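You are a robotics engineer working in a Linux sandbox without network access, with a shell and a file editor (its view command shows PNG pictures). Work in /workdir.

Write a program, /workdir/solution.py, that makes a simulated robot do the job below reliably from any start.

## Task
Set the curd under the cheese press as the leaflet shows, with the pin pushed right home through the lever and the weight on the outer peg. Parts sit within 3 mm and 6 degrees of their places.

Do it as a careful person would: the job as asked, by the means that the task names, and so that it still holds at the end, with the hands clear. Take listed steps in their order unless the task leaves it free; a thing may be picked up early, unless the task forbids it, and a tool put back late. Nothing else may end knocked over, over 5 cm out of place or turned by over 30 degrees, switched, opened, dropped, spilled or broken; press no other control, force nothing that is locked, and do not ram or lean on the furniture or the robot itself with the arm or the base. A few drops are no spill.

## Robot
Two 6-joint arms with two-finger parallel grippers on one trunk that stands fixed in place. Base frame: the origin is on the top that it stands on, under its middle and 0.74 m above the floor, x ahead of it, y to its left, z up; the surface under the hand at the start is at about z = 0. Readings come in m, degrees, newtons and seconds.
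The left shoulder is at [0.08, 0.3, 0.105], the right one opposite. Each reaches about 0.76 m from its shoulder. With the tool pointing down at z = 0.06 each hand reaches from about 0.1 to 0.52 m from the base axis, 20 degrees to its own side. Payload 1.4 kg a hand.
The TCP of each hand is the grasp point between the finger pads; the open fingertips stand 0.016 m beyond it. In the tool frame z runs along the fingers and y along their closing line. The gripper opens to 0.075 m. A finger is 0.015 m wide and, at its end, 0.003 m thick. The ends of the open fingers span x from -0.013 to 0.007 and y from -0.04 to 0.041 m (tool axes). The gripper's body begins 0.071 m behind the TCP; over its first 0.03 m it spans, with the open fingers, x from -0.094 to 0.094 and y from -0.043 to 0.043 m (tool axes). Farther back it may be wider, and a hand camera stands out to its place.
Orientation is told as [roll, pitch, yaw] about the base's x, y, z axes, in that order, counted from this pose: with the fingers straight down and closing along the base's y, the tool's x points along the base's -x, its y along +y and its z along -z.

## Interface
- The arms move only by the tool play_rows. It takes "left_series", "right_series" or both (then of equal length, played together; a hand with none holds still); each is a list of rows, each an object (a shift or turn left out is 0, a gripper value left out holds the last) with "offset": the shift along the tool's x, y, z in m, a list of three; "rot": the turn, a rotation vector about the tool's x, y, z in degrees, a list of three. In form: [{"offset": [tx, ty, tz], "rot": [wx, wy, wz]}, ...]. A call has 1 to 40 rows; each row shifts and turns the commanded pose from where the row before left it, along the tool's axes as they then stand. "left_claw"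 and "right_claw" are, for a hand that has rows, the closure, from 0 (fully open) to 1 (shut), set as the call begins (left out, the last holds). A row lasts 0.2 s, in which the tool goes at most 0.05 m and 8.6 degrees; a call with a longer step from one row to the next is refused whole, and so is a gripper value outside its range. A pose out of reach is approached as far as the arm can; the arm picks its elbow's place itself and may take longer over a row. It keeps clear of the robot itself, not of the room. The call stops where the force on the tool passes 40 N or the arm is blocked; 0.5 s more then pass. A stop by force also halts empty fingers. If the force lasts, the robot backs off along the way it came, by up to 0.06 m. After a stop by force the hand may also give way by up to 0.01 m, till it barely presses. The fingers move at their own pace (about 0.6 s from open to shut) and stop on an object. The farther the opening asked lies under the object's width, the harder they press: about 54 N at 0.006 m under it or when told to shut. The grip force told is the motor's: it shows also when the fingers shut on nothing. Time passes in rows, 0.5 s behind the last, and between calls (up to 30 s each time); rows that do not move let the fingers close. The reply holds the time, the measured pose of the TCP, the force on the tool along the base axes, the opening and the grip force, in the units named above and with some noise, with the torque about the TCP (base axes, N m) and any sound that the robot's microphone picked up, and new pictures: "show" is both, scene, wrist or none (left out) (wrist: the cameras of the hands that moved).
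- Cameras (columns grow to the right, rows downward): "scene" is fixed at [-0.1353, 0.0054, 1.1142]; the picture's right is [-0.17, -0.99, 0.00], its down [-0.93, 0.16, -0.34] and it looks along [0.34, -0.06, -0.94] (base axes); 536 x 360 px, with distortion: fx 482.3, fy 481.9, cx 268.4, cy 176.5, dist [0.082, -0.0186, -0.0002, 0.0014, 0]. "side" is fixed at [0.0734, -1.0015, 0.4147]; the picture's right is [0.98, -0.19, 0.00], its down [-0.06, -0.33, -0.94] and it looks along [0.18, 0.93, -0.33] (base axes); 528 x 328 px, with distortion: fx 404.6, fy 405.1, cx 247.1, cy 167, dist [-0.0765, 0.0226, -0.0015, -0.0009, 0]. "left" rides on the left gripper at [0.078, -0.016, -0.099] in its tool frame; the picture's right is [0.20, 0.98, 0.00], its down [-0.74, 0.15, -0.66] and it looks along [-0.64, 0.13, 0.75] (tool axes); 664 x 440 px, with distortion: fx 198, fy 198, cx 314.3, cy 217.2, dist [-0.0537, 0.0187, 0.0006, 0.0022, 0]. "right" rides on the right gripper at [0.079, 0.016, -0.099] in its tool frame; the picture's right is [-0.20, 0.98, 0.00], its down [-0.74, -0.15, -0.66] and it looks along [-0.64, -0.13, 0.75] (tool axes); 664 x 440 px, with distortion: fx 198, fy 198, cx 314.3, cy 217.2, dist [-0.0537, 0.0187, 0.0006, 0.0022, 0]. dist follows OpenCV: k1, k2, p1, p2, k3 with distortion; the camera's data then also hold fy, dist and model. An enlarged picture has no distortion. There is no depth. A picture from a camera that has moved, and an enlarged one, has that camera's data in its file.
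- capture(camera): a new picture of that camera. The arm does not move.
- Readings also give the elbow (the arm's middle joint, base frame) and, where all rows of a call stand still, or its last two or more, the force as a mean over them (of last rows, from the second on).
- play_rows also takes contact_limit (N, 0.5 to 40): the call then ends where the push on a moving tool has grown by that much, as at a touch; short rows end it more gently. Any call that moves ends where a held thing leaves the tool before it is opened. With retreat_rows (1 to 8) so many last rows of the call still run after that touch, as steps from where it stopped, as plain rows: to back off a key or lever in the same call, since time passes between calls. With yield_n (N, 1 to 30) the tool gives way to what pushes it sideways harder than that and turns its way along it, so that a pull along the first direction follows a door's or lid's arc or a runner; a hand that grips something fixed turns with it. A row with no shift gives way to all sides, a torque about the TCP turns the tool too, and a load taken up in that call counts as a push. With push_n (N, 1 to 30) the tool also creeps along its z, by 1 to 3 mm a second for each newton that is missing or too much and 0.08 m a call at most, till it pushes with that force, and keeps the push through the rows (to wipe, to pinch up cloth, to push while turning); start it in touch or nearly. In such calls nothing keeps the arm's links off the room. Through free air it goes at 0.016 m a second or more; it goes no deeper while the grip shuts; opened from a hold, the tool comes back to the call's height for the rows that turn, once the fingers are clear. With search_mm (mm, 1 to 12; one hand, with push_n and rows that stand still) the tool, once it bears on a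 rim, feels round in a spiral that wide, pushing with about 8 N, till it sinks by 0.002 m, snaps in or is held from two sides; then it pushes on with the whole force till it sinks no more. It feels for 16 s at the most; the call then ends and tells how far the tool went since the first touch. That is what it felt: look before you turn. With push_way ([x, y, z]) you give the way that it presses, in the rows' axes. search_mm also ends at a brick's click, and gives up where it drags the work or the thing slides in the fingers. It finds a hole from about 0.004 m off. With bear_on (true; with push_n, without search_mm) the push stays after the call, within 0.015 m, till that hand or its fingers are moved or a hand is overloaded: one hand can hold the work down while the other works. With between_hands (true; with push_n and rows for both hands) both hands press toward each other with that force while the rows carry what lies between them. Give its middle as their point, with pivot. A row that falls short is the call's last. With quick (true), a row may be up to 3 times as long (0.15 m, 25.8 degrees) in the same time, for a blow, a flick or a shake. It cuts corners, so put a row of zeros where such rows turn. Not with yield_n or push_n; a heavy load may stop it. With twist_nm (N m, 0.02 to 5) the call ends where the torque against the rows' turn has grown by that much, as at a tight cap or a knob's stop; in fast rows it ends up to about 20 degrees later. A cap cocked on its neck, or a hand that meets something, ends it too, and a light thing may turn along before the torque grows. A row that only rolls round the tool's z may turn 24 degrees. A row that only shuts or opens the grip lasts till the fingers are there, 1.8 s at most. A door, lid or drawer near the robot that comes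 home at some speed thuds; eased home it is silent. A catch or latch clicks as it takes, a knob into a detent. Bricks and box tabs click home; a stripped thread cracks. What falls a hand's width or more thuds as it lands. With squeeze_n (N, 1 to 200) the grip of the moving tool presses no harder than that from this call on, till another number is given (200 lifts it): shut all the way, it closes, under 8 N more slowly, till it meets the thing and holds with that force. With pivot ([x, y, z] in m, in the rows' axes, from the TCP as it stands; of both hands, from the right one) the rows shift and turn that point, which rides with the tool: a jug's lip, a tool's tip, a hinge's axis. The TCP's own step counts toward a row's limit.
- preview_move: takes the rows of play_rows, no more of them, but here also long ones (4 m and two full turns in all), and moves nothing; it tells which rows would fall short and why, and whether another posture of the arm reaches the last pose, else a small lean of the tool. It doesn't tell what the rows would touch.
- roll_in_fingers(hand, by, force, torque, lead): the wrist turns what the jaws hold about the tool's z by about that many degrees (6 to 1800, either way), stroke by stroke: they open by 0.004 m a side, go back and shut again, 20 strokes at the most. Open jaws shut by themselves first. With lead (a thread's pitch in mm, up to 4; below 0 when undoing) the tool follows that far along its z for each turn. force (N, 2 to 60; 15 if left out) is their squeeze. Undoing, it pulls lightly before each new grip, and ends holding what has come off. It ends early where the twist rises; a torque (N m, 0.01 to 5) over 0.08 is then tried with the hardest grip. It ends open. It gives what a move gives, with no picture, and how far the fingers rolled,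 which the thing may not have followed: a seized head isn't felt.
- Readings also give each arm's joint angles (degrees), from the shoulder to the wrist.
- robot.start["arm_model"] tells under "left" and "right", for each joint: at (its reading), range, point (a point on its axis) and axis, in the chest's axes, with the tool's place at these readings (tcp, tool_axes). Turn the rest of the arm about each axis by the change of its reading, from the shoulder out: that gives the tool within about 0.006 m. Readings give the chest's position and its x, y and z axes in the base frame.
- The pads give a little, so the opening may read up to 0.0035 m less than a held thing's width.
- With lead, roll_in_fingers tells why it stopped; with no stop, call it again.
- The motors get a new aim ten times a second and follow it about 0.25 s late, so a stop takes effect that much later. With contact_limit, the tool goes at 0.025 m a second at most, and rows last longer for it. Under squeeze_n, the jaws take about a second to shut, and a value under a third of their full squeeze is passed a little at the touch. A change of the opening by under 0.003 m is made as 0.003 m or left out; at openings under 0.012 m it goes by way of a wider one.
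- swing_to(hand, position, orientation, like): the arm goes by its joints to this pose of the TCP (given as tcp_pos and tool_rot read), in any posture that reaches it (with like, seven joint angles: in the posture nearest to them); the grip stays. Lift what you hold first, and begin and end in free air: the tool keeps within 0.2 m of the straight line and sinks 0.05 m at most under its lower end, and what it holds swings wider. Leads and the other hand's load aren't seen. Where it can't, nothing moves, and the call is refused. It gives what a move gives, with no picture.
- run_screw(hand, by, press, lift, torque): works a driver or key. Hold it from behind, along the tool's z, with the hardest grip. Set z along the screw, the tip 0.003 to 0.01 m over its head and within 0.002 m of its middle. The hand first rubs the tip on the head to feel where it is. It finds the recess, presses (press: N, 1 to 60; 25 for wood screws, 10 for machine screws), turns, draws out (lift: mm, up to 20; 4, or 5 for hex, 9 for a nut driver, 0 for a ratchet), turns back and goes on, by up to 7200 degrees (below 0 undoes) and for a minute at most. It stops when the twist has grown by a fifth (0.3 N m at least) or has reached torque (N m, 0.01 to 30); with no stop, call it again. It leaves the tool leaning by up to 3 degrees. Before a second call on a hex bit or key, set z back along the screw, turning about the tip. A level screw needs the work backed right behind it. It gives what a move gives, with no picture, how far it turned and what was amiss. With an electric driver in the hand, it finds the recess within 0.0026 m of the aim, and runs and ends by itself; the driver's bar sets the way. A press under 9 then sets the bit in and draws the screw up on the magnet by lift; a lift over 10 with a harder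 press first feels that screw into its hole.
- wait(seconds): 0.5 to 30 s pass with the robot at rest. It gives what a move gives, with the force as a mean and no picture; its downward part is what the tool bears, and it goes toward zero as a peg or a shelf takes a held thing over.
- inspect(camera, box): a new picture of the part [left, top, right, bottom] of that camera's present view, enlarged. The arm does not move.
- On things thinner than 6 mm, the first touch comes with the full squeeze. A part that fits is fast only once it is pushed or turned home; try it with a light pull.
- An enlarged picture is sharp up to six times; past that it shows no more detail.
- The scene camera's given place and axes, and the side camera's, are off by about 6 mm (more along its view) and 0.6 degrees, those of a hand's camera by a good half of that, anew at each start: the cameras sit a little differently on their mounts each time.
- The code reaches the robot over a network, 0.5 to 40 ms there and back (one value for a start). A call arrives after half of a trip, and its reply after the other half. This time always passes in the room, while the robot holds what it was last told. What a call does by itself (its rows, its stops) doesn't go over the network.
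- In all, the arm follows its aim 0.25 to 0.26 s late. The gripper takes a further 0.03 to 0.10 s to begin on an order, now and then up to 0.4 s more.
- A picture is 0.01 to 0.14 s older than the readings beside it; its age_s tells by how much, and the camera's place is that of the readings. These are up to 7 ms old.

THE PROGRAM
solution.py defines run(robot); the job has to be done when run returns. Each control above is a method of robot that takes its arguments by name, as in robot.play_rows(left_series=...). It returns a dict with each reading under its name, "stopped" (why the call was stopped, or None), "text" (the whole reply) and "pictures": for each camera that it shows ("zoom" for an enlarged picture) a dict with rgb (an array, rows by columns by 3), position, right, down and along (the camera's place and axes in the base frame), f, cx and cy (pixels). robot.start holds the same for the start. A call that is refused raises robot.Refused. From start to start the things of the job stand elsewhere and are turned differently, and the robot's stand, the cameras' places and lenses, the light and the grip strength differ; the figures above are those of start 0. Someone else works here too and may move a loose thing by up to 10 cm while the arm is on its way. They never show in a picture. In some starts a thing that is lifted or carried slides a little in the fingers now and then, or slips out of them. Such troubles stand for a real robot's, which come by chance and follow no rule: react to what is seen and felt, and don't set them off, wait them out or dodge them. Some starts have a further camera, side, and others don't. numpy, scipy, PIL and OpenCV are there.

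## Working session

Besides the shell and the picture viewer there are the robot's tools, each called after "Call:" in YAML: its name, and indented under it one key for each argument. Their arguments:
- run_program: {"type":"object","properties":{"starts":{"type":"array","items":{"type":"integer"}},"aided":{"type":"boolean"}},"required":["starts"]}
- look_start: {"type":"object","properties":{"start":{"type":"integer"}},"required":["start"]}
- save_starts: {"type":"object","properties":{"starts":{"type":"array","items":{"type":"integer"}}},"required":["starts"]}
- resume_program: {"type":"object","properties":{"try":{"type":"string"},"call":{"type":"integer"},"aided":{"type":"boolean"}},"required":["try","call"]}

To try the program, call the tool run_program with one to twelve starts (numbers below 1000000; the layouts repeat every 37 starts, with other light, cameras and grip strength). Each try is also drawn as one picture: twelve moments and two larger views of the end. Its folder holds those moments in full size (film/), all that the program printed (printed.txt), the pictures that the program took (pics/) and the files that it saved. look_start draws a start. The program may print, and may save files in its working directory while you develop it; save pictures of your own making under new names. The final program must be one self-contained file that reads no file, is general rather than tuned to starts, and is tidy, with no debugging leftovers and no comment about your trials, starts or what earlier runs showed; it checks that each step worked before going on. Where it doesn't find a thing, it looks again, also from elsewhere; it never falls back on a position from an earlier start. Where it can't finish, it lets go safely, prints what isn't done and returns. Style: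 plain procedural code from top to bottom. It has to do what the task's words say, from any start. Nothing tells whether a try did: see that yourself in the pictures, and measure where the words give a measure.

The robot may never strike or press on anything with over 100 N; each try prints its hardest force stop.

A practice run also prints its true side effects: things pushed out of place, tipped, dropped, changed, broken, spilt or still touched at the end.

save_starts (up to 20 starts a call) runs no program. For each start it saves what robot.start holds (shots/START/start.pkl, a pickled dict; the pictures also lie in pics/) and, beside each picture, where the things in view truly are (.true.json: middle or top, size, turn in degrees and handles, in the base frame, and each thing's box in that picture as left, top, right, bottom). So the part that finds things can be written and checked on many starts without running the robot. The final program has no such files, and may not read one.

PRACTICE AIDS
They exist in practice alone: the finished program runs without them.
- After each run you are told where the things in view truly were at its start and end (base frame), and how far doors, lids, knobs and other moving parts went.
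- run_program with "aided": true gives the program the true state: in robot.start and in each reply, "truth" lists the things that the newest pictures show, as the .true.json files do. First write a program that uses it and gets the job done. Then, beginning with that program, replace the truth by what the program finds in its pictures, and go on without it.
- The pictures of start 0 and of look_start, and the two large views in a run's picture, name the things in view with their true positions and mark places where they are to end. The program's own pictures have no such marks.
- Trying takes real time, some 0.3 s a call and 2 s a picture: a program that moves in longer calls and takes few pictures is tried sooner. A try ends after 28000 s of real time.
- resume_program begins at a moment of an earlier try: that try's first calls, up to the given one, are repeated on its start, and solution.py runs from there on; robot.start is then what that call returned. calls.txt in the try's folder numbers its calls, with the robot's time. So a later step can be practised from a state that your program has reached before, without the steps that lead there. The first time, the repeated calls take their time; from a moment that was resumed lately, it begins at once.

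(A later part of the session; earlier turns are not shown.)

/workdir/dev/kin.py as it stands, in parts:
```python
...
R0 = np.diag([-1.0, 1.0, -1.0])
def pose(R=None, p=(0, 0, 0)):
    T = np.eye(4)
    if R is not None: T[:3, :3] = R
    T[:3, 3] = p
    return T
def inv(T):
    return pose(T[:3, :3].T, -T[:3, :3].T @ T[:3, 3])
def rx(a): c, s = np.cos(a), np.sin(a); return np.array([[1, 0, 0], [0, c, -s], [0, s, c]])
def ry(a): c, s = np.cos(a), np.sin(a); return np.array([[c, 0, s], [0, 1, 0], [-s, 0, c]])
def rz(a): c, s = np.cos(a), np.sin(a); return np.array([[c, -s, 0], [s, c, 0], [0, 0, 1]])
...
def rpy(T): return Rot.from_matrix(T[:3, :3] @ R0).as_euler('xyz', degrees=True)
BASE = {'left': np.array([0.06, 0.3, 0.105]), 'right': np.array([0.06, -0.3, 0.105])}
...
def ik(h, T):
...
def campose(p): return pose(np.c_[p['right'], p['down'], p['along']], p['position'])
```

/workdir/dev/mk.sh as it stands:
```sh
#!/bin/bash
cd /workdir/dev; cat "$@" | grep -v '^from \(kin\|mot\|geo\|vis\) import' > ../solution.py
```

Call:
run_program:
  starts: [8]

```text
start 8: the program ran to its end; ended at 42 s after 53 calls; force stops 0; side effects: none; picture: runs/004_start8/film.png
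truly, at the start (base frame, m): whey dish middle [0.425, 0.091, 0.011], turned 168.0 degrees; cheese mould middle [0.361, 0.232, 0.035], turned 133.0 degrees; cheese curd middle [0.252, 0.223, 0.024], turned 126.0 degrees; wooden follower middle [0.314, -0.404, 0.018], turned -28.0 degrees; push rod middle [0.416, -0.127, 0.022], turned -67.0 degrees; press lever middle [0.445, -0.297, 0.035], turned -90.0 degrees; pivot pin middle [0.289, -0.217, 0.01], turned 177.0 degrees; iron weight middle [0.328, -0.315, 0.023], turned -113.0 degrees; lever rest middle [0.445, -0.3, 0.007], turned -90.0 degrees; curd slate middle [0.275, 0.345, 0.004], turned -90.0 degrees; rod rest middle [0.255, -0.315, 0.01], turned -90.0 degrees; pin rest middle [0.247, -0.223, 0.014], turned -99.0 degrees; ripening cheese middle [0.65, -0.365, 0.034], turned -90.0 degrees; ripening cheese middle [0.65, -0.44, 0.034], turned -90.0 degrees; ripening slats middle [0.65, -0.44, 0.007], turned -90.0 degrees; leaflet middle [0.63, 0.08, 0.133], turned -87.0 degrees
truly, at the end (base frame, m): whey dish middle [0.425, 0.091, 0.011], turned 168.0 degrees; cheese mould middle [0.361, 0.232, 0.035], turned 133.0 degrees; cheese curd middle [0.252, 0.223, 0.024], turned 126.0 degrees; wooden follower middle [0.314, -0.404, 0.018], turned -28.0 degrees; push rod middle [0.416, -0.127, 0.022], turned -67.0 degrees; press lever middle [0.445, -0.297, 0.035], turned -90.0 degrees; pivot pin middle [0.289, -0.217, 0.01], turned 177.0 degrees; iron weight middle [0.328, -0.315, 0.023], turned -113.0 degrees; curd slate middle [0.275, 0.345, 0.004], turned -90.0 degrees; lever rest middle [0.445, -0.3, 0.007], turned -90.0 degrees; rod rest middle [0.255, -0.315, 0.01], turned -90.0 degrees; pin rest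 middle [0.247, -0.223, 0.014], turned -99.0 degrees; leaflet middle [0.63, 0.08, 0.133], turned -87.0 degrees; ripening cheese middle [0.65, -0.365, 0.034], turned -90.0 degrees; ripening cheese middle [0.65, -0.44, 0.034], turned -90.0 degrees; ripening slats middle [0.65, -0.44, 0.007], turned -90.0 degrees
0.28  0.31 -0.33  0.37  0.19] F [-4.3, 0.0, -4.2] None
[ 0.  0. -1.] t 31.6 [ 360.1 -300.1  209.6] err mm [ 0.1 -0.1  0.6] deg [-0.28 -0.2  -0.1 ] dq [ 0.16 -0.13  0.02 -0.09  0.35  0.15] F [1.3, -0.2, 2.6] None
[ 0.  0. -1.] t 32.3 [ 359.4 -300.5  208.4] err mm [-0.6 -0.5  0.4] deg [-0.28  0.1  -0.2 ] dq [ 0.08 -0.   -0.11  0.21  0.36  0.17] F [1.2, -0.2, 3.1] None
[ 0.  0. -1.] t 33.0 [ 359.4 -300.2  207.6] err mm [-0.6 -0.2  0.6] deg [-0.28  0.1  -0.2 ] dq [ 0.14  0.01 -0.17  0.26  0.38  0.23] F [1.3, -0.3, 2.9] None
[ 0.  0. -1.] t 33.8 [ 359.2 -300.6  206.4] err mm [-0.8 -0.6  0.4] deg [-0.28  0.2  -0.2 ] dq [ 0.06  0.05 -0.18  0.33  0.35  0.15] F [1.4, 0.7, 2.4] None
[ 0.  0. -2.] t 34.5 [ 359.5 -300.3  204. ] err mm [-0.5 -0.3 -0. ] deg [-0.28  0.3  -0.2 ] dq [ 0.12  0.18 -0.23  0.35  0.37  0.21] F [4.0, -0.5, 2.7] None
[ 0.  0. -2.] t 35.3 [ 359.1 -301.   201.7] err mm [-0.9 -1.  -0.3] deg [-0.28  0.3  -0.3 ] dq [-0.02  0.07 -0.05  0.28  0.36  0.17] F [4.1, -0.2, 3.4] None
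[ 0.  0. -2.] t 36.0 [ 359.2 -300.6  200.3] err mm [-0.8 -0.6  0.3] deg [-0.28  0.3  -0.2 ] dq [ 0.06  0.13 -0.25  0.42  0.35  0.15] F [4.0, 0.5, 2.6] None
[ 0. 50.  0.] t 36.9 [ 358.1 -249.3  199.8] err mm [-1.9  0.7 -0.2] deg [0.09 0.1  0.23] dq [ 0.13 -0.32  0.35  0.04 -0.14 -0.07] F [-2.7, -0.9, -3.4] None
[  0. -50.   0.] t 37.9 [ 359.3 -300.1  199.4] err mm [-0.7 -0.1 -0.6] deg [-0.28  0.2  -0.4 ] dq [0.17 0.   0.11 0.09 0.46 0.44] F [3.6, 0.1, 2.4] None
[50.  0.  0.] t 38.8 [ 410.5 -300.8  199.9] err mm [ 0.5 -0.8 -0.1] deg [-0.38 -0.4  -0.54] dq [ 0.08 -0.3   0.46 -0.55  0.57  0.45] F [-6.3, 0.1, -4.4] None
[-50.   0.   0.] t 39.8 [ 358.7 -300.3  199.3] err mm [-1.3 -0.3 -0.7] deg [-0.38  0.4  -0.34] dq [0.18 0.06 0.04 0.3  0.53 0.36] F [4.2, -0.6, 4.2] None
[  0.   0. -50.] t 40.7 [ 358.8 -301.6  150. ] err mm [-1.2 -1.6 -0. ] deg [-0.38  0.2  -0.44] dq [-0.07 -0.07  0.04  0.24  0.48  0.21] F [4.6, 0.8, 2.0] None
[ 0.  0. 50.] t 41.6 [ 360.2 -300.8  199.9] err mm [ 0.2 -0.8 -0.1] deg [-0.38 -0.2  -0.34] dq [ 0.08 -0.15  0.21 -0.25  0.5   0.27] F [-4.9, -1.0, -4.6] None
32.165071964263916
{'stopped': None, 'text': 'right hand would fall short: row 1 (row 1: joint 4 at its end (1 is at the shoulder); short by 0.236 m and 0.0 degrees; no clear posture reaches the last pose from here)', 'right hand would fall short': 'row 1 (row 1: joint 4 at its end (1 is at the shoulder); short by 0.236 m and 0.0 degrees; no clear posture reaches the last pose from here)', 'pictures': {}}
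```

```bash
cd /workdir; head -75 runs/004_start8/printed.txt | cut -c1-200 | sed 's/  */ /g'
```

```text
/workdir/runs/004_start8 ['Refused', 'start']
t: 1.1
left_tcp_pos: [0.3981, 0.297, 0.1359]
left_tool_rot: [-0.3, -0.1, 0.2]
left_contact_force: [-0.6, -0.4, -0.2]
left_wrist_torque: [0.01, -0.04, 0.02]
left_finger_gap: 0.0749
left_grip_force: 0.1
left_joint angles: [0.3, 25.0, 0.0, 71.5, 83.4, 89.7, 0.5]
left_elbow: [0.1909, 0.299, 0.344]
right_tcp_pos: [0.3594, -0.2993, 0.199]
right_tool_rot: [0.1, -19.7, 0.0]
right_contact_force: [4.4, 0.3, 3.5]
right_wrist_torque: [0.02, 0.11, 0.01]
right_finger_gap: 0.0749
right_grip_force: 0.0
right_joint angles: [0.1, -0.6, 0.0, 87.9, 72.9, 89.9, 0.1]
right_elbow: [0.077, -0.2998, 0.3687]
chest position: [0.0003, 0.0001, 0.1049]
chest axes: [[1.0, 0.0, 0.0], [0.0, 1.0, 0.0], [0.0, 0.0, 1.0]]
['stopped', 'text', 't', 'left_tcp_pos', 'left_tool_rot', 'left_contact_force', 'left_wrist_torque', 'left_finger_gap', 'left_grip_force', 'left_joint angles', 'left_elbow', 'right_tcp_pos', 'right_to
swing t 1.1 [ 359.4 -299.3 199. ] err mm [-0.6 0.7 -1. ] deg [0.09 0.3 0.03] dq [ 0.08 0.09 0.1 0.11 -0.07 0.08] F [4.4, 0.3, 3.5] None
0.8613224029541016
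wait t 3.6 [ 359.5 -299.6 199.2] err mm [-0.5 0.4 -0.8] deg [0.09 0.2 0.03] dq [ 0.02 0.03 0.12 0.04 -0.09 0.02] F [-0.5, 0.0, -1.5] None
[0. 0. 0.] t 4.3 [ 359.6 -299.6 199.3] err mm [-0.4 0.4 -0.7] deg [0.09 0.2 0.03] dq [ 0.02 0.06 0.07 0.07 -0.09 0.02] F [-0.9, 0.0, -0.4] None
t: 4.3
left_tcp_pos: [0.3981, 0.297, 0.1359]
left_tool_rot: [-0.3, -0.1, 0.2]
left_contact_force: [-0.8, -0.3, -0.7]
left_mean force: [-0.47, -0.11, -0.02]
left_wrist_torque: [0.02, -0.02, 0.0]
left_finger_gap: 0.0749
left_grip_force: 0.0
left_joint angles: [0.3, 25.0, 0.0, 71.5, 83.4, 89.7, 0.5]
left_elbow: [0.1909, 0.299, 0.344]
right_tcp_pos: [0.3596, -0.2996, 0.1993]
right_tool_rot: [0.1, -19.8, 0.0]
right_contact_force: [-0.9, 0.0, -0.4]
right_mean force: [-0.41, 0.31, -1.37]
right_wrist_torque: [0.03, 0.01, -0.01]
right_finger_gap: 0.0749
right_grip_force: 0.1
right_joint angles: [0.0, -0.5, 0.0, 87.9, 72.9, 89.9, 0.0]
right_elbow: [0.077, -0.2998, 0.3687]
right joints allow a turn about the tool's z of: [120.0, -120.0]
chest position: [0.0003, 0.0001, 0.1049]
chest axes: [[1.0, 0.0, 0.0], [0.0, 1.0, 0.0], [0.0, 0.0, 1.0]]
[0. 0. 0.] t 5.1 [ 359.6 -299.6 199.3] err mm [-0.4 0.4 -0.7] deg [0.09 0.2 0.03] dq [ 0.02 0.06 0.07 0.07 -0.09 0.02] F [0.2, 0.4, -0.2] None
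[0. 1. 0.] t 5.8 [ 359.6 -298.6 200. ] err mm [-0.4 0.4 0. ] deg [0.09 0.1 0.13] dq [ 0.02 0.01 -0.03 0.12 -0.13 -0.08] F [3.5, -0.6, 1.9] None
[0. 1. 0.] t 6.5 [ 359.5 -298. 199.7] err mm [-0.5 0. -0.3] deg [0.09 0.2 0.23] dq [-0.07 0.06 -0.02 0.16 -0.19 -0.25] F [0.7, -0.2, -0.7] None
[0. 1. 0.] t 7.3 [ 359.4 -296.5 199.6] err mm [-0.6 0.5 -0.4] deg [0.09 0.2 0.23] dq [ 0.03 0.04 0.03 0.14 -0.16 -0.16] F [-0.7, -1.4, -0.1] None
[0. 1. 0.] t 8.0 [ 359.4 -296. 199.6] err mm [-0.6 0. -0.4] deg [0.09 0.2 0.23] dq [-0.07 0.03 0.03 0.14 -0.19 -0.25] F [-0.5, -0.6, 0.6] None
[0. 2. 0.] t 8.8 [ 359.5 -293.5 199.6] err mm [-0.5 0.5 -0.4] deg [0.09 0.2 0.13] dq [ 0.04 0.06 0. 0.14 -0.13 -0.06] F [-1.3, -0.9, -0.1] None
[0. 2. 0.] t 9.5 [ 359.5 -291.8 199.7] err mm [-0.5 0.2 -0.3] deg [0.09 0.2 0.23] dq [-0.03 0.06 -0.02 0.16 -0.18 -0.21] F [0.1, -1.2, 0.8] None
[0. 2. 0.] t 10.2 [ 359.2 -289.3 199.5] err mm [-0.8 0.7 -0.5] deg [-0. 0.1 0.2] dq [ 0.13 -0.1 0.21 -0. -0.03 -0.06] F [-0.6, -0.5, 0.7] None
[ 0. -1. 0.] t 11.0 [ 359.3 -289.7 199.5] err mm [-0.7 1.3 -0.5] deg [0.09 0.1 0.13] dq [ 0.2 -0.08 0.18 -0. -0.07 0.1 ] F [-1.2, -0.5, -0.2] None
[ 0. -1. 0.] t 11.7 [ 359.8 -291. 200.4] err mm [-0.2 1. 0.4] deg [ 0.09 -0. -0.07] dq [ 0.15 -0.01 -0.08 0.09 -0.01 0.23] F [-2.5, -0.1, -2.8] None
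[ 0. -1. 0.] t 12.4 [ 359.8 -291.2 200.5] err mm [-0.2 1.8 0.5] deg [ 0.09 -0. -0.17] dq [ 0.32 -0. -0.12 0.12 0.08 0.48] F [0.8, 0.2, 0.3] None
[ 0. -1. 0.] t 13.2 [ 359.6 -292.5 200.5] err mm [-0.4 1.5 0.5] deg [-0. -0. -0.2] dq [ 0.32 -0.04 -0.07 0.12 0.18 0.48] F [1.3, 0.4, 0.9] None
[ 0. -2. 0.] t 13.9 [ 359.5 -294.6 199.6] err mm [-0.5 1.4 -0.4] deg [-0.09 0.1 -0.33] dq [ 0.36 -0.03 0.11 0.03 0.32 0.62] F [0.7, 0.5, -0.8] None
[ 0. -2. 0.] t 14.7 [ 359.3 -297.2 199.7] err mm [-0.7 0.8 -0.3] deg [-0.19 0.1 -0.37] dq [ 0.3 -0.07 0.12 0.05 0.4 0.56] F [1.1, -0.2, -1.5] None
[ 0. -2. 0.] t 15.4 [ 359.6 -299.7 199.5] err mm [-0.4 0.3 -0.5] deg [-0.28 0.1 -0.4 ] dq [ 0.25 -0.02 0.12 0. 0.49 0.52] F [-0.1, -0.3, -1.0] None
[1. 0. 0.] t 16.1 [ 360.3 -300.4 200.4] err mm [-0.7 -0.4 0.4] deg [-0.28 0. -0.4 ] dq [ 0.11 -0.12 0.03 0.1 0.44 0.39] F [-3.0, 0.3, -2.4] None
[1. 0. 0.] t 16.9 [ 360.8 -300.6 200.3] err mm [-1.2 -0.6 0.3] deg [-0.28 -0.1 -0.3 ] dq [ 0.07 -0.34 0.28 -0.04 0.39 0.25] F [-0.1, 0.5, 1.4] None
[1. 0. 0.] t 17.6 [ 362.1 -300. 200.2] err mm [-0.9 0. 0.2] deg [-0.28 0. -0.3 ] dq [ 0.19 -0.18 0.13 0.05 0.43 0.36] F [-2.4, 1.2, -3.4] None
[1. 0. 0.] t 18.3 [ 362.8 -300.4 200. ] err mm [-1.2 -0.4 0. ] deg [-0.38 0. -0.34] dq [ 0.16 -0.26 0.26 0. 0.52 0.34] F [-3.8, 0.3, -3.4] None
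[2. 0. 0.] t 19.1 [ 365. -300.2 199.9] err mm [-1. -0.2 -0.1] deg [-0.28 0. -0.3 ] dq [ 0.14 -0.22 0.25 -0.02 0.42 0.32] F [-4.1, 0.2, -3.5] None
[2. 0. 0.] t 19.8 [ 367.2 -300.9 199.6] err mm [-0.8 -0.9 -0.4] deg [-0.28 0.1 -0.3 ] dq [ 0. -0.1 0.18 0.02 0.37 0.19] F [-4.4, 1.1, -3.9] None
[2. 0. 0.] t 20.6 [ 369.2 -300.5 199.7] err mm [-0.8 -0.5 -0.3] deg [-0.28 0. -0.3 ] dq [ 0.08 -0.19 0.27 -0.08 0.4 0.27] F [-3.5, 0.8, -3.0] None
[-1. 0. 0.] t 21.3 [ 369.1 -300.3 199.8] err mm [ 0.1 -0.3 -0.2] deg [-0.28 0. -0.2 ] dq [ 0.12 0.01 0.04 -0.05 0.37 0.2 ] F [1.5, -0.1, 2.1] None
[-1. 0. 0.] t 22.0 [ 368.2 -301. 199.7] err mm [ 0.2 -1. -0.3] deg [-0.28 0.1 -0.3 ] dq [-0.01 0.12 -0.07 0.05 0.36 0.17] F [4.1, 0.2, 3.6] None
[-1. 0. 0.] t 22.8 [ 367.5 -300.5 200. ] err mm [ 0.5 -0.5 0. ] deg [-0.38 0. -0.24] dq [ 0.14 0.11 -0.11 0. 0.48 0.22] F [5.5, 0.3, 3.8] None
[-1. 0. 0.] t 23.5 [ 366.2 -300.6 199.6] err mm [ 0.2 -0.6 -0.4] deg [-0.38 0.1 -0.34] dq [ 0.12 0.12 -0.04 0.03 0.51 0.3 ] F [5.6, 0.0, 3.8] None
[-2. 0. 0.] t 24.2 [ 364. -300.5 199.1] err mm [ 0. -0.5 -0.9] deg [-0.38 0.2 -0.24] dq [0.14 0.14 0.04 0.02 0.48 0.22] F [4.2, 0.3, 3.6] None
[-2. 0. 0.] t 25.0 [ 362.3 -300.4 199.9] err mm [ 0.3 -0.4 -0.1] deg [-0.38 0.1 -0.24] dq [ 0.16 0.16 -0.15 0.09 0.49 0.24] F [3.7, 0.1, 2.7] None
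```

```bash
cd /workdir/dev; cat > mot.py <<'EOF'
from kin import *
LO = {'left': np.radians([-173, -88, 2, -88, -88, -118]), 'right': np.radians([-148, -88, 2, -88, -88, -118])}
HI = {'left': np.radians([148, 118, 175, 88, 88, 118]), 'right': np.radians([173, 118, 175, 88, 88, 118])}
def ok(h, q, m=3):
    return q is not None and (q > LO[h] + np.radians(m)).all() and (q < HI[h] - np.radians(m)).all()
def mount(h):
    s = 1 if h == 'left' else -1
    R = np.array([[0.2033 * s, -0.738, -0.6434], [0.9791, 0.1533 * s, 0.1336 * s], [0, -0.6572, 0.7537]])
    return pose(Rot.from_matrix(R).as_matrix(), (0.079, -0.0163 * s, -0.099))
def project(p, X, T=None):
    T = campose(p) if T is None else T
    c = (np.atleast_2d(X) - T[:3, 3]) @ T[:3, :3]
    x, y = c[:, 0] / c[:, 2], c[:, 1] / c[:, 2]
    if 'dist' in p:
        k1, k2, p1, p2, k3 = p['dist']; r2 = x * x + y * y; g = 1 + r2 * (k1 + r2 * (k2 + r2 * k3))
        x, y = x * g + 2 * p1 * x * y + p2 * (r2 + 2 * x * x), y * g + p1 * (r2 + 2 * y * y) + 2 * p2 * x * y
    return np.c_[p['f'] * x + p['cx'], p.get('fy', p['f']) * y + p['cy']]
def aim(h, target, lean, side, roll, dist, up=25):
    d = np.array(target[:2]) - BASE[h][:2]; az = np.arctan2(d[1], d[0])
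    R = rz(az + np.radians(roll)) @ rx(np.radians(side)) @ ry(-np.radians(lean)) @ R0
    Rc = R @ mount(h)[:3, :3]
    ray = Rc @ np.array([0, -np.sin(np.radians(up)), np.cos(np.radians(up))])
    return pose(Rc, np.array(target) - dist * ray) @ inv(mount(h))
def zoom(robot, cam, pic, X, rad, T=None):
    u = project(pic, X, T)[0]; T = campose(pic) if T is None else T
    z = (np.array(X) - T[:3, 3]) @ T[:3, 2]
    H, W = pic['rgb'].shape[:2]
    hh = min(max(rad * pic['f'] / z, H / 12), H / 2); hw = hh * W / H
    u = np.clip(u, [hw, hh], [W - hw, H - hh])
    return robot.inspect(camera=cam, box=[int(u[0] - hw), int(u[1] - hh), int(u[0] + hw), int(u[1] + hh)])
EOF
cat > e2.py <<'EOF'
from mot import *
def plan():
    P=[]
    rng=np.random.default_rng(1)
    for h,name,X,rad,d in [('right','rod',(0.416,-0.127,0.022),0.04,0.2),('right','lever',(0.445,-0.297,0.035),0.1,0.2),('right','leverA',(0.445,-0.2,0.03),0.04,0.2),('right','leverB',(0.445,-0.38,0.03),0.05,0.2),
        ('right','pin',(0.289,-0.217,0.01),0.055,0.21),('right','weight',(0.328,-0.315,0.023),0.05,0.2),('right','follower',(0.314,-0.404,0.018),0.045,0.2),
        ('left','dish',(0.425,0.091,0.011),0.07,0.24),('left','mould',(0.361,0.232,0.035),0.06,0.22),('left','curd',(0.252,0.223,0.024),0.05,0.22)]:
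        for lean,up in ((0,25),(35,10)):
            for dd in np.arange(d,0.45,0.01):
                T=aim(h,X,lean,0,0,dd,up)
                if T[2,3]>0.1 and ok(h,ik(h,T)): P.append((h,name,X,rad,T)); break
    for h in ('right','left'):
        n=0
        while n<22:
            X=(0.29,0.04,0.06)
            T=aim(h,X,rng.uniform(0,50),rng.uniform(-25,25),rng.uniform(-60,60),rng.uniform(0.25,0.42),rng.uniform(12,28))
            q=ik(h,T); C=T@mount(h)
            s=1 if h=='left' else -1
            if ok(h,q) and T[2,3]>0.2 and C[2,3]>0.22 and T[0,3]>0.12 and C[0,3]>0.08 and T[0,3]<0.42 and q[1]>-0.8 and abs(q[0])<1.5: P.append((h,'press',X,0.14,T)); n+=1
    return P
def run(robot):
    log=[]
    def go(h,T): return robot.swing_to(hand=h,position=T[:3,3].tolist(),orientation=rpy(T).tolist())
    park={'left':pose(rz(0.9)@ry(-0.5)@R0,(0.22,0.52,0.26)),'right':pose(rz(-0.9)@ry(-0.5)@R0,(0.22,-0.52,0.26))}
    for h in park: go(h,park[h])
    sc=robot.capture(camera='scene'); log.append(('scene','scene',sc,None))
    for X,rad in (((0.3,0.02,0.03),0.16),((0.29,0.13,0.14),0.04),((0.33,-0.3,0.02),0.2),((0.33,0.25,0.02),0.2)):
        log.append(('scene','z',sc,zoom(robot,'scene',sc['pictures']['scene'],X,rad)))
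    sd=robot.capture(camera='side')
    for X,rad in (((0.3,0.06,0.08),0.12),((0.29,0.13,0.14),0.04),((0.35,-0.3,0.02),0.1),((0.22,-0.52,0.3),0.15)):
        log.append(('side','z',sd,zoom(robot,'side',sd['pictures']['side'],X,rad)))
    last=None
    for h,name,X,rad,T in sorted(plan(),key=lambda p:(p[0],p[1]=='press')):
        if last and last!=(h,name=='press'): go(last[0],park[last[0]])
        last=(h,name=='press')
        try: r=go(h,T)
        except robot.Refused as e: print(e); continue
        if r['stopped']: print(name,r['stopped'])
        c=robot.capture(camera=h)
        log.append((h,name,{**r,**c},zoom(robot,h,c['pictures'][h],X,rad)))
    print(list(c),list(log[-1][3]))
    pickle.dump((robot.start,log),open('log.pkl','wb'))
if __name__=='__main__':
    for h,name,X,rad,T in plan(): print(h,name,T[:3,3].round(3),np.degrees(ik(h,T)).round())
EOF
python3 e2.py | head -24; ./mk.sh kin.py mot.py e2.py
```

```text
right rod [ 0.292 -0.173  0.101] [ 30. -24. 133.  36.   2.   3.]
right lever [ 0.34  -0.288  0.102] [  3. -20. 131.  35.   1.   2.]
right leverA [ 0.332 -0.218  0.101] [ 17. -19. 130.  34.   2.   2.]
right leverB [ 0.336 -0.346  0.101] [ -9. -21. 131.  35.   2.   2.]
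right pin [ 0.311 -0.214  0.113] [19.  8. 99. 73. -0. -1.]
right pin [ 0.134 -0.256  0.102] [ 53. -69. 142.  76.  18.  28.]
right weight [ 0.352 -0.321  0.116] [-4. 14. 90. 75. -0. -1.]
right weight [ 0.197 -0.295  0.102] [  6. -58. 143.  60.   6.   8.]
right follower [ 0.335 -0.418  0.111] [-23.  16.  90.  74.   0.  -1.]
right follower [ 0.189 -0.337  0.102] [-11. -59. 143.  61.   6.   9.]
left dish [0.279 0.156 0.103] [-34. -25. 133.  37.  -3.  -4.]
left mould [0.257 0.245 0.102] [-17. -40. 140.  45.  -2.  -3.]
left curd [0.271 0.219 0.136] [-21.  -0. 102.  78.   0.   1.]
left curd [0.125 0.26  0.103] [-62. -70. 141.  80. -22. -35.]
right press [ 0.204 -0.086  0.217] [ 45. -11.  95.  74. -15.   6.]
right press [ 0.217 -0.01   0.206] [68. -6. 95. 60. 20. 34.]
right press [ 0.164 -0.079  0.261] [ 79. -13.  87.  81.  21.  -1.]
right press [ 0.296 -0.068  0.209] [ 32.   5.  83.  72. -31. -24.]
right press [ 0.288 -0.027  0.212] [ 47.  11.  73.  76. -16. -37.]
right press [ 0.255 -0.053  0.206] [ 51. -12. 101.  57. -10. -38.]
right press [ 0.202 -0.021  0.231] [74.  2. 80. 76. 19. -6.]
right press [ 0.187 -0.003  0.2  ] [80. -2. 93. 64. 32. 25.]
right press [ 0.269 -0.085  0.266] [ 42.  -1.  73.  85. -17. -47.]
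right press [ 0.211 -0.042  0.241] [ 47.  -0.  81.  80. -14.  36.]
```

Call:
run_program:
  starts: [8]

```text
start 8: the program ran to its end; ended at 78 s after 185 calls; force stops 1, the hardest at 40 N; side effects: none; picture: runs/005_start8/film.png
truly, at the start (base frame, m): whey dish middle [0.425, 0.091, 0.011], turned 168.0 degrees; cheese mould middle [0.361, 0.232, 0.035], turned 133.0 degrees; cheese curd middle [0.252, 0.223, 0.024], turned 126.0 degrees; wooden follower middle [0.314, -0.404, 0.018], turned -28.0 degrees; push rod middle [0.416, -0.127, 0.022], turned -67.0 degrees; press lever middle [0.445, -0.297, 0.035], turned -90.0 degrees; pivot pin middle [0.289, -0.217, 0.01], turned 177.0 degrees; iron weight middle [0.328, -0.315, 0.023], turned -113.0 degrees; lever rest middle [0.445, -0.3, 0.007], turned -90.0 degrees; curd slate middle [0.275, 0.345, 0.004], turned -90.0 degrees; rod rest middle [0.255, -0.315, 0.01], turned -90.0 degrees; pin rest middle [0.247, -0.223, 0.014], turned -99.0 degrees; ripening cheese middle [0.65, -0.365, 0.034], turned -90.0 degrees; ripening cheese middle [0.65, -0.44, 0.034], turned -90.0 degrees; ripening slats middle [0.65, -0.44, 0.007], turned -90.0 degrees; leaflet middle [0.63, 0.08, 0.133], turned -87.0 degrees
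truly, at the end (base frame, m): whey dish middle [0.425, 0.091, 0.011], turned 168.0 degrees; cheese mould middle [0.361, 0.232, 0.035], turned 133.0 degrees; cheese curd middle [0.252, 0.223, 0.024], turned 126.0 degrees; wooden follower middle [0.314, -0.404, 0.018], turned -28.0 degrees; push rod middle [0.416, -0.127, 0.022], turned -67.0 degrees; press lever middle [0.445, -0.297, 0.035], turned -90.0 degrees; pivot pin middle [0.289, -0.217, 0.01], turned 177.0 degrees; iron weight middle [0.328, -0.315, 0.023], turned -113.0 degrees; pin rest middle [0.247, -0.223, 0.014], turned -99.0 degrees; rod rest middle [0.255, -0.315, 0.01], turned -90.0 degrees; curd slate middle [0.275, 0.345, 0.004], turned -90.0 degrees; lever rest middle [0.445, -0.3, 0.007], turned -90.0 degrees; leaflet middle [0.63, 0.08, 0.133], turned -87.0 degrees
dish stopped (left hand): the force on the tool passed its limit at 40 N (the readings are from after the stop); the commanded pose is now the measured one
it found no way there; nothing moved
it found no way there; nothing moved
['stopped', 'text', 'taken', 'pictures'] ['stopped', 'text', '2.32 times; it has an f, cx and cy of its own', 'pictures']
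```

```bash
cd /workdir/dev; cat > show.py <<'EOF'
import cv2, numpy as np
def sheet(ims, name, cols=3, w=None, labels=None):
    out=[]
    w=w or ims[0].shape[1]; h=int(round(w*max(i.shape[0]/i.shape[1] for i in ims)))
    for k,im in enumerate(ims):
        s=w/im.shape[1]
        t=cv2.resize(im,None,fx=s,fy=s,interpolation=cv2.INTER_AREA if s<1 else cv2.INTER_CUBIC)
        c=np.zeros((h,w,3),np.uint8); c[:min(h,t.shape[0]),:min(w,t.shape[1])]=t[:h,:w]
        cv2.putText(c,str(labels[k] if labels else k),(4,18),0,0.6,(255,255,0),2); out.append(c)
    while len(out)%cols: out.append(np.zeros_like(out[0]))
    cv2.imwrite('/workdir/pics/'+name+'.png',np.vstack([np.hstack(out[i:i+cols]) for i in range(0,len(out),cols)])[:,:,::-1])
EOF
python3 - <<'EOF'
import pickle
from show import *
st,log=pickle.load(open('../runs/005_start8/log.pkl','rb'))
print([(i,l[0][0],l[1]) for i,l in enumerate(log)])
z=lambda i:log[i][3]['pictures']['zoom']['rgb']
sheet([z(i) for i in range(9,18)],'a',3,560,list(range(9,18)))
sheet([z(i) for i in range(1,9)]+[z(18)],'b',3,536,list(range(1,9))+[18])
EOF
```

```text
[(0, 's', 'scene'), (1, 's', 'z'), (2, 's', 'z'), (3, 's', 'z'), (4, 's', 'z'), (5, 's', 'z'), (6, 's', 'z'), (7, 's', 'z'), (8, 's', 'z'), (9, 'l', 'dish'), (10, 'l', 'mould'), (11, 'l', 'curd'), (12, 'l', 'curd'), (13, 'l', 'press'), (14, 'l', 'press'), (15, 'l', 'press'), (16, 'l', 'press'), (17, 'l', 'press'), (18, 'l', 'press'), (19, 'l', 'press'), (20, 'l', 'press'), (21, 'l', 'press'), (22, 'l', 'press'), (23, 'l', 'press'), (24, 'l', 'press'), (25, 'l', 'press'), (26, 'l', 'press'), (27, 'l', 'press'), (28, 'l', 'press'), (29, 'l', 'press'), (30, 'l', 'press'), (31, 'l', 'press'), (32, 'l', 'press'), (33, 'l', 'press'), (34, 'l', 'press'), (35, 'r', 'rod'), (36, 'r', 'lever'),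 (37, 'r', 'leverA'), (38, 'r', 'leverB'), (39, 'r', 'pin'), (40, 'r', 'pin'), (41, 'r', 'weight'), (42, 'r', 'follower'), (43, 'r', 'press'), (44, 'r', 'press'), (45, 'r', 'press'), (46, 'r', 'press'), (47, 'r', 'press'), (48, 'r', 'press'), (49, 'r', 'press'), (50, 'r', 'press'), (51, 'r', 'press'), (52, 'r', 'press'), (53, 'r', 'press'), (54, 'r', 'press'), (55, 'r', 'press'), (56, 'r', 'press'), (57, 'r', 'press'), (58, 'r', 'press'), (59, 'r', 'press'), (60, 'r', 'press'), (61, 'r', 'press'), (62, 'r', 'press'), (63, 'r', 'press'), (64, 'r', 'press')]
```

View /workdir/pics/a.png

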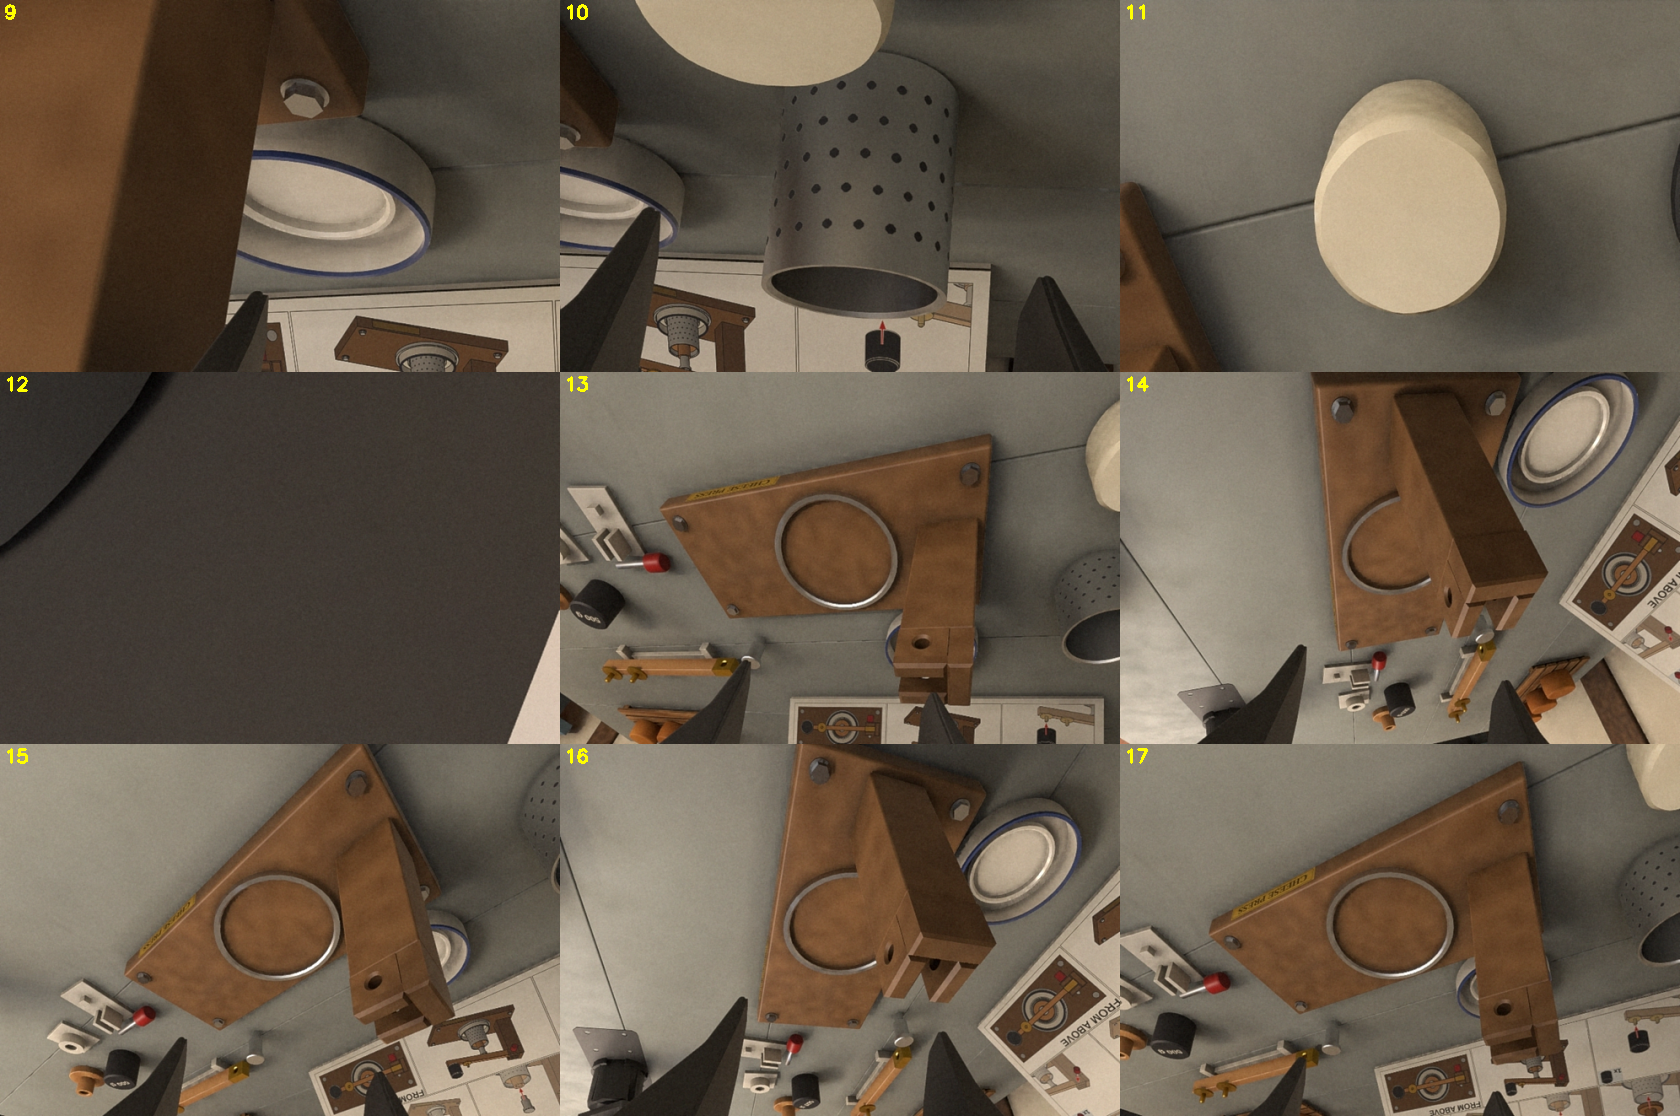

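View /workdir/pics/b.png

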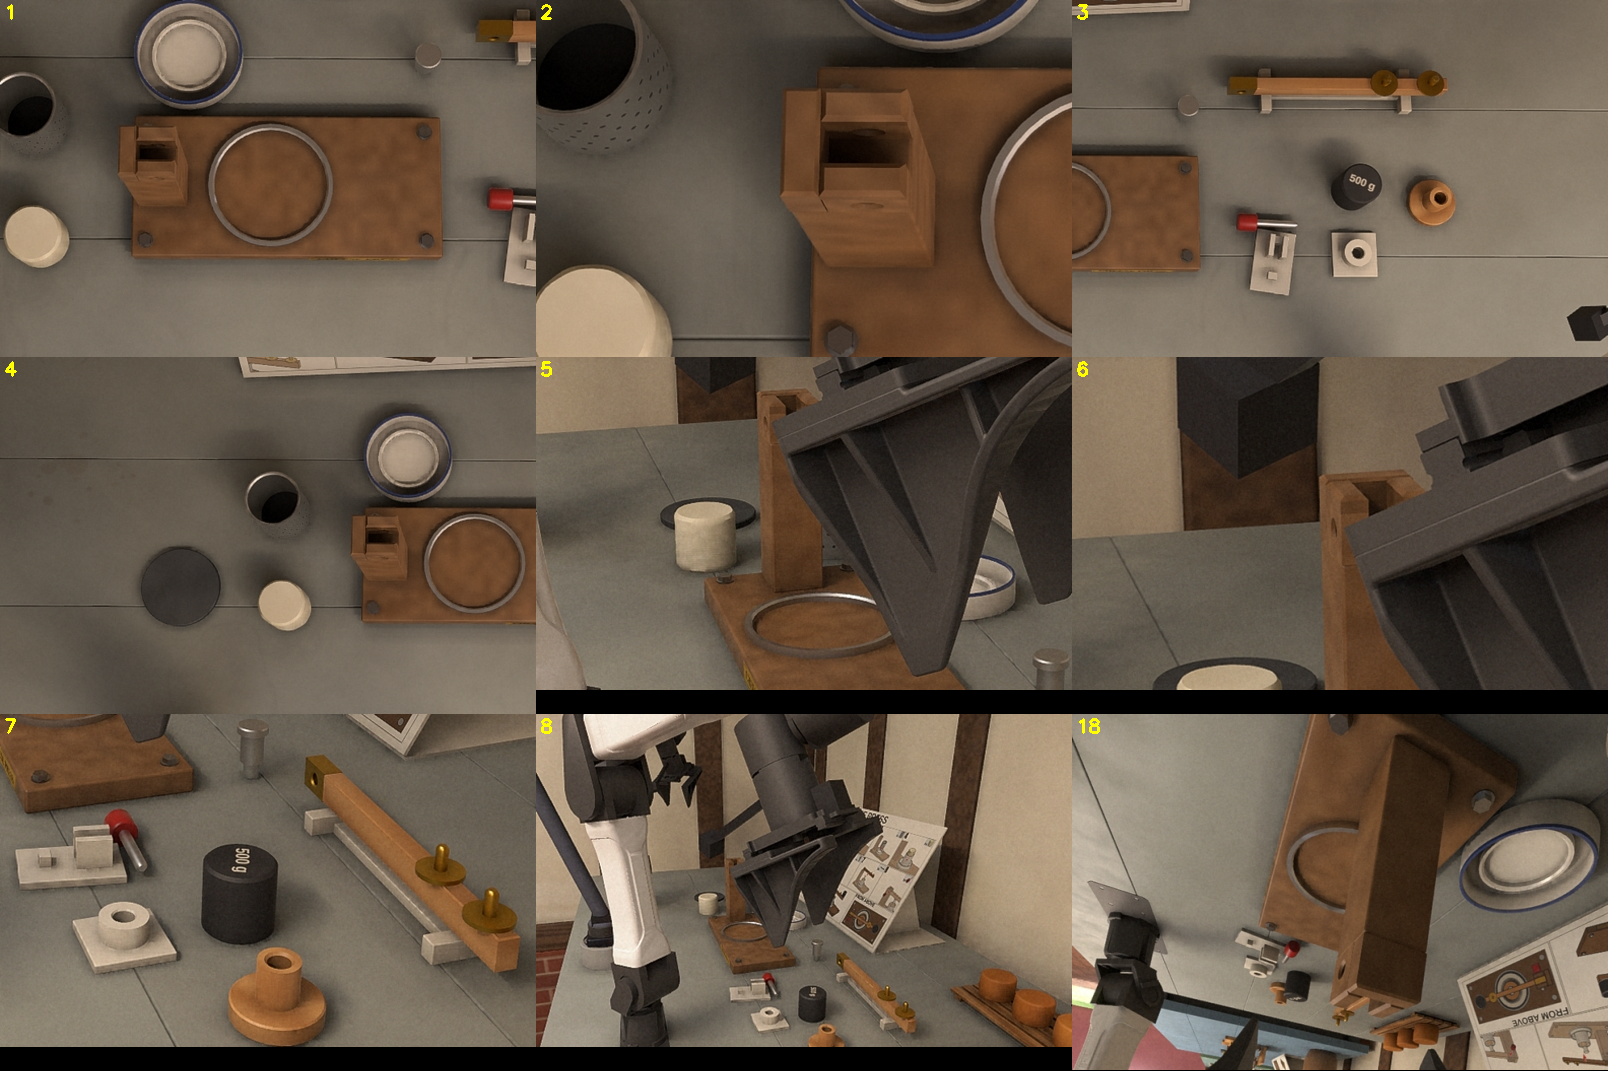

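```bash
cd /workdir/dev; python3 - <<'EOF'
import pickle
from show import *
st,log=pickle.load(open('../runs/005_start8/log.pkl','rb'))
z=lambda i:log[i][3]['pictures']['zoom']['rgb']
I=[35,36,37,38,39,41,42,46,47]
sheet([z(i) for i in I],'a',3,560,I)
EOF
```

```text
(no output)
```

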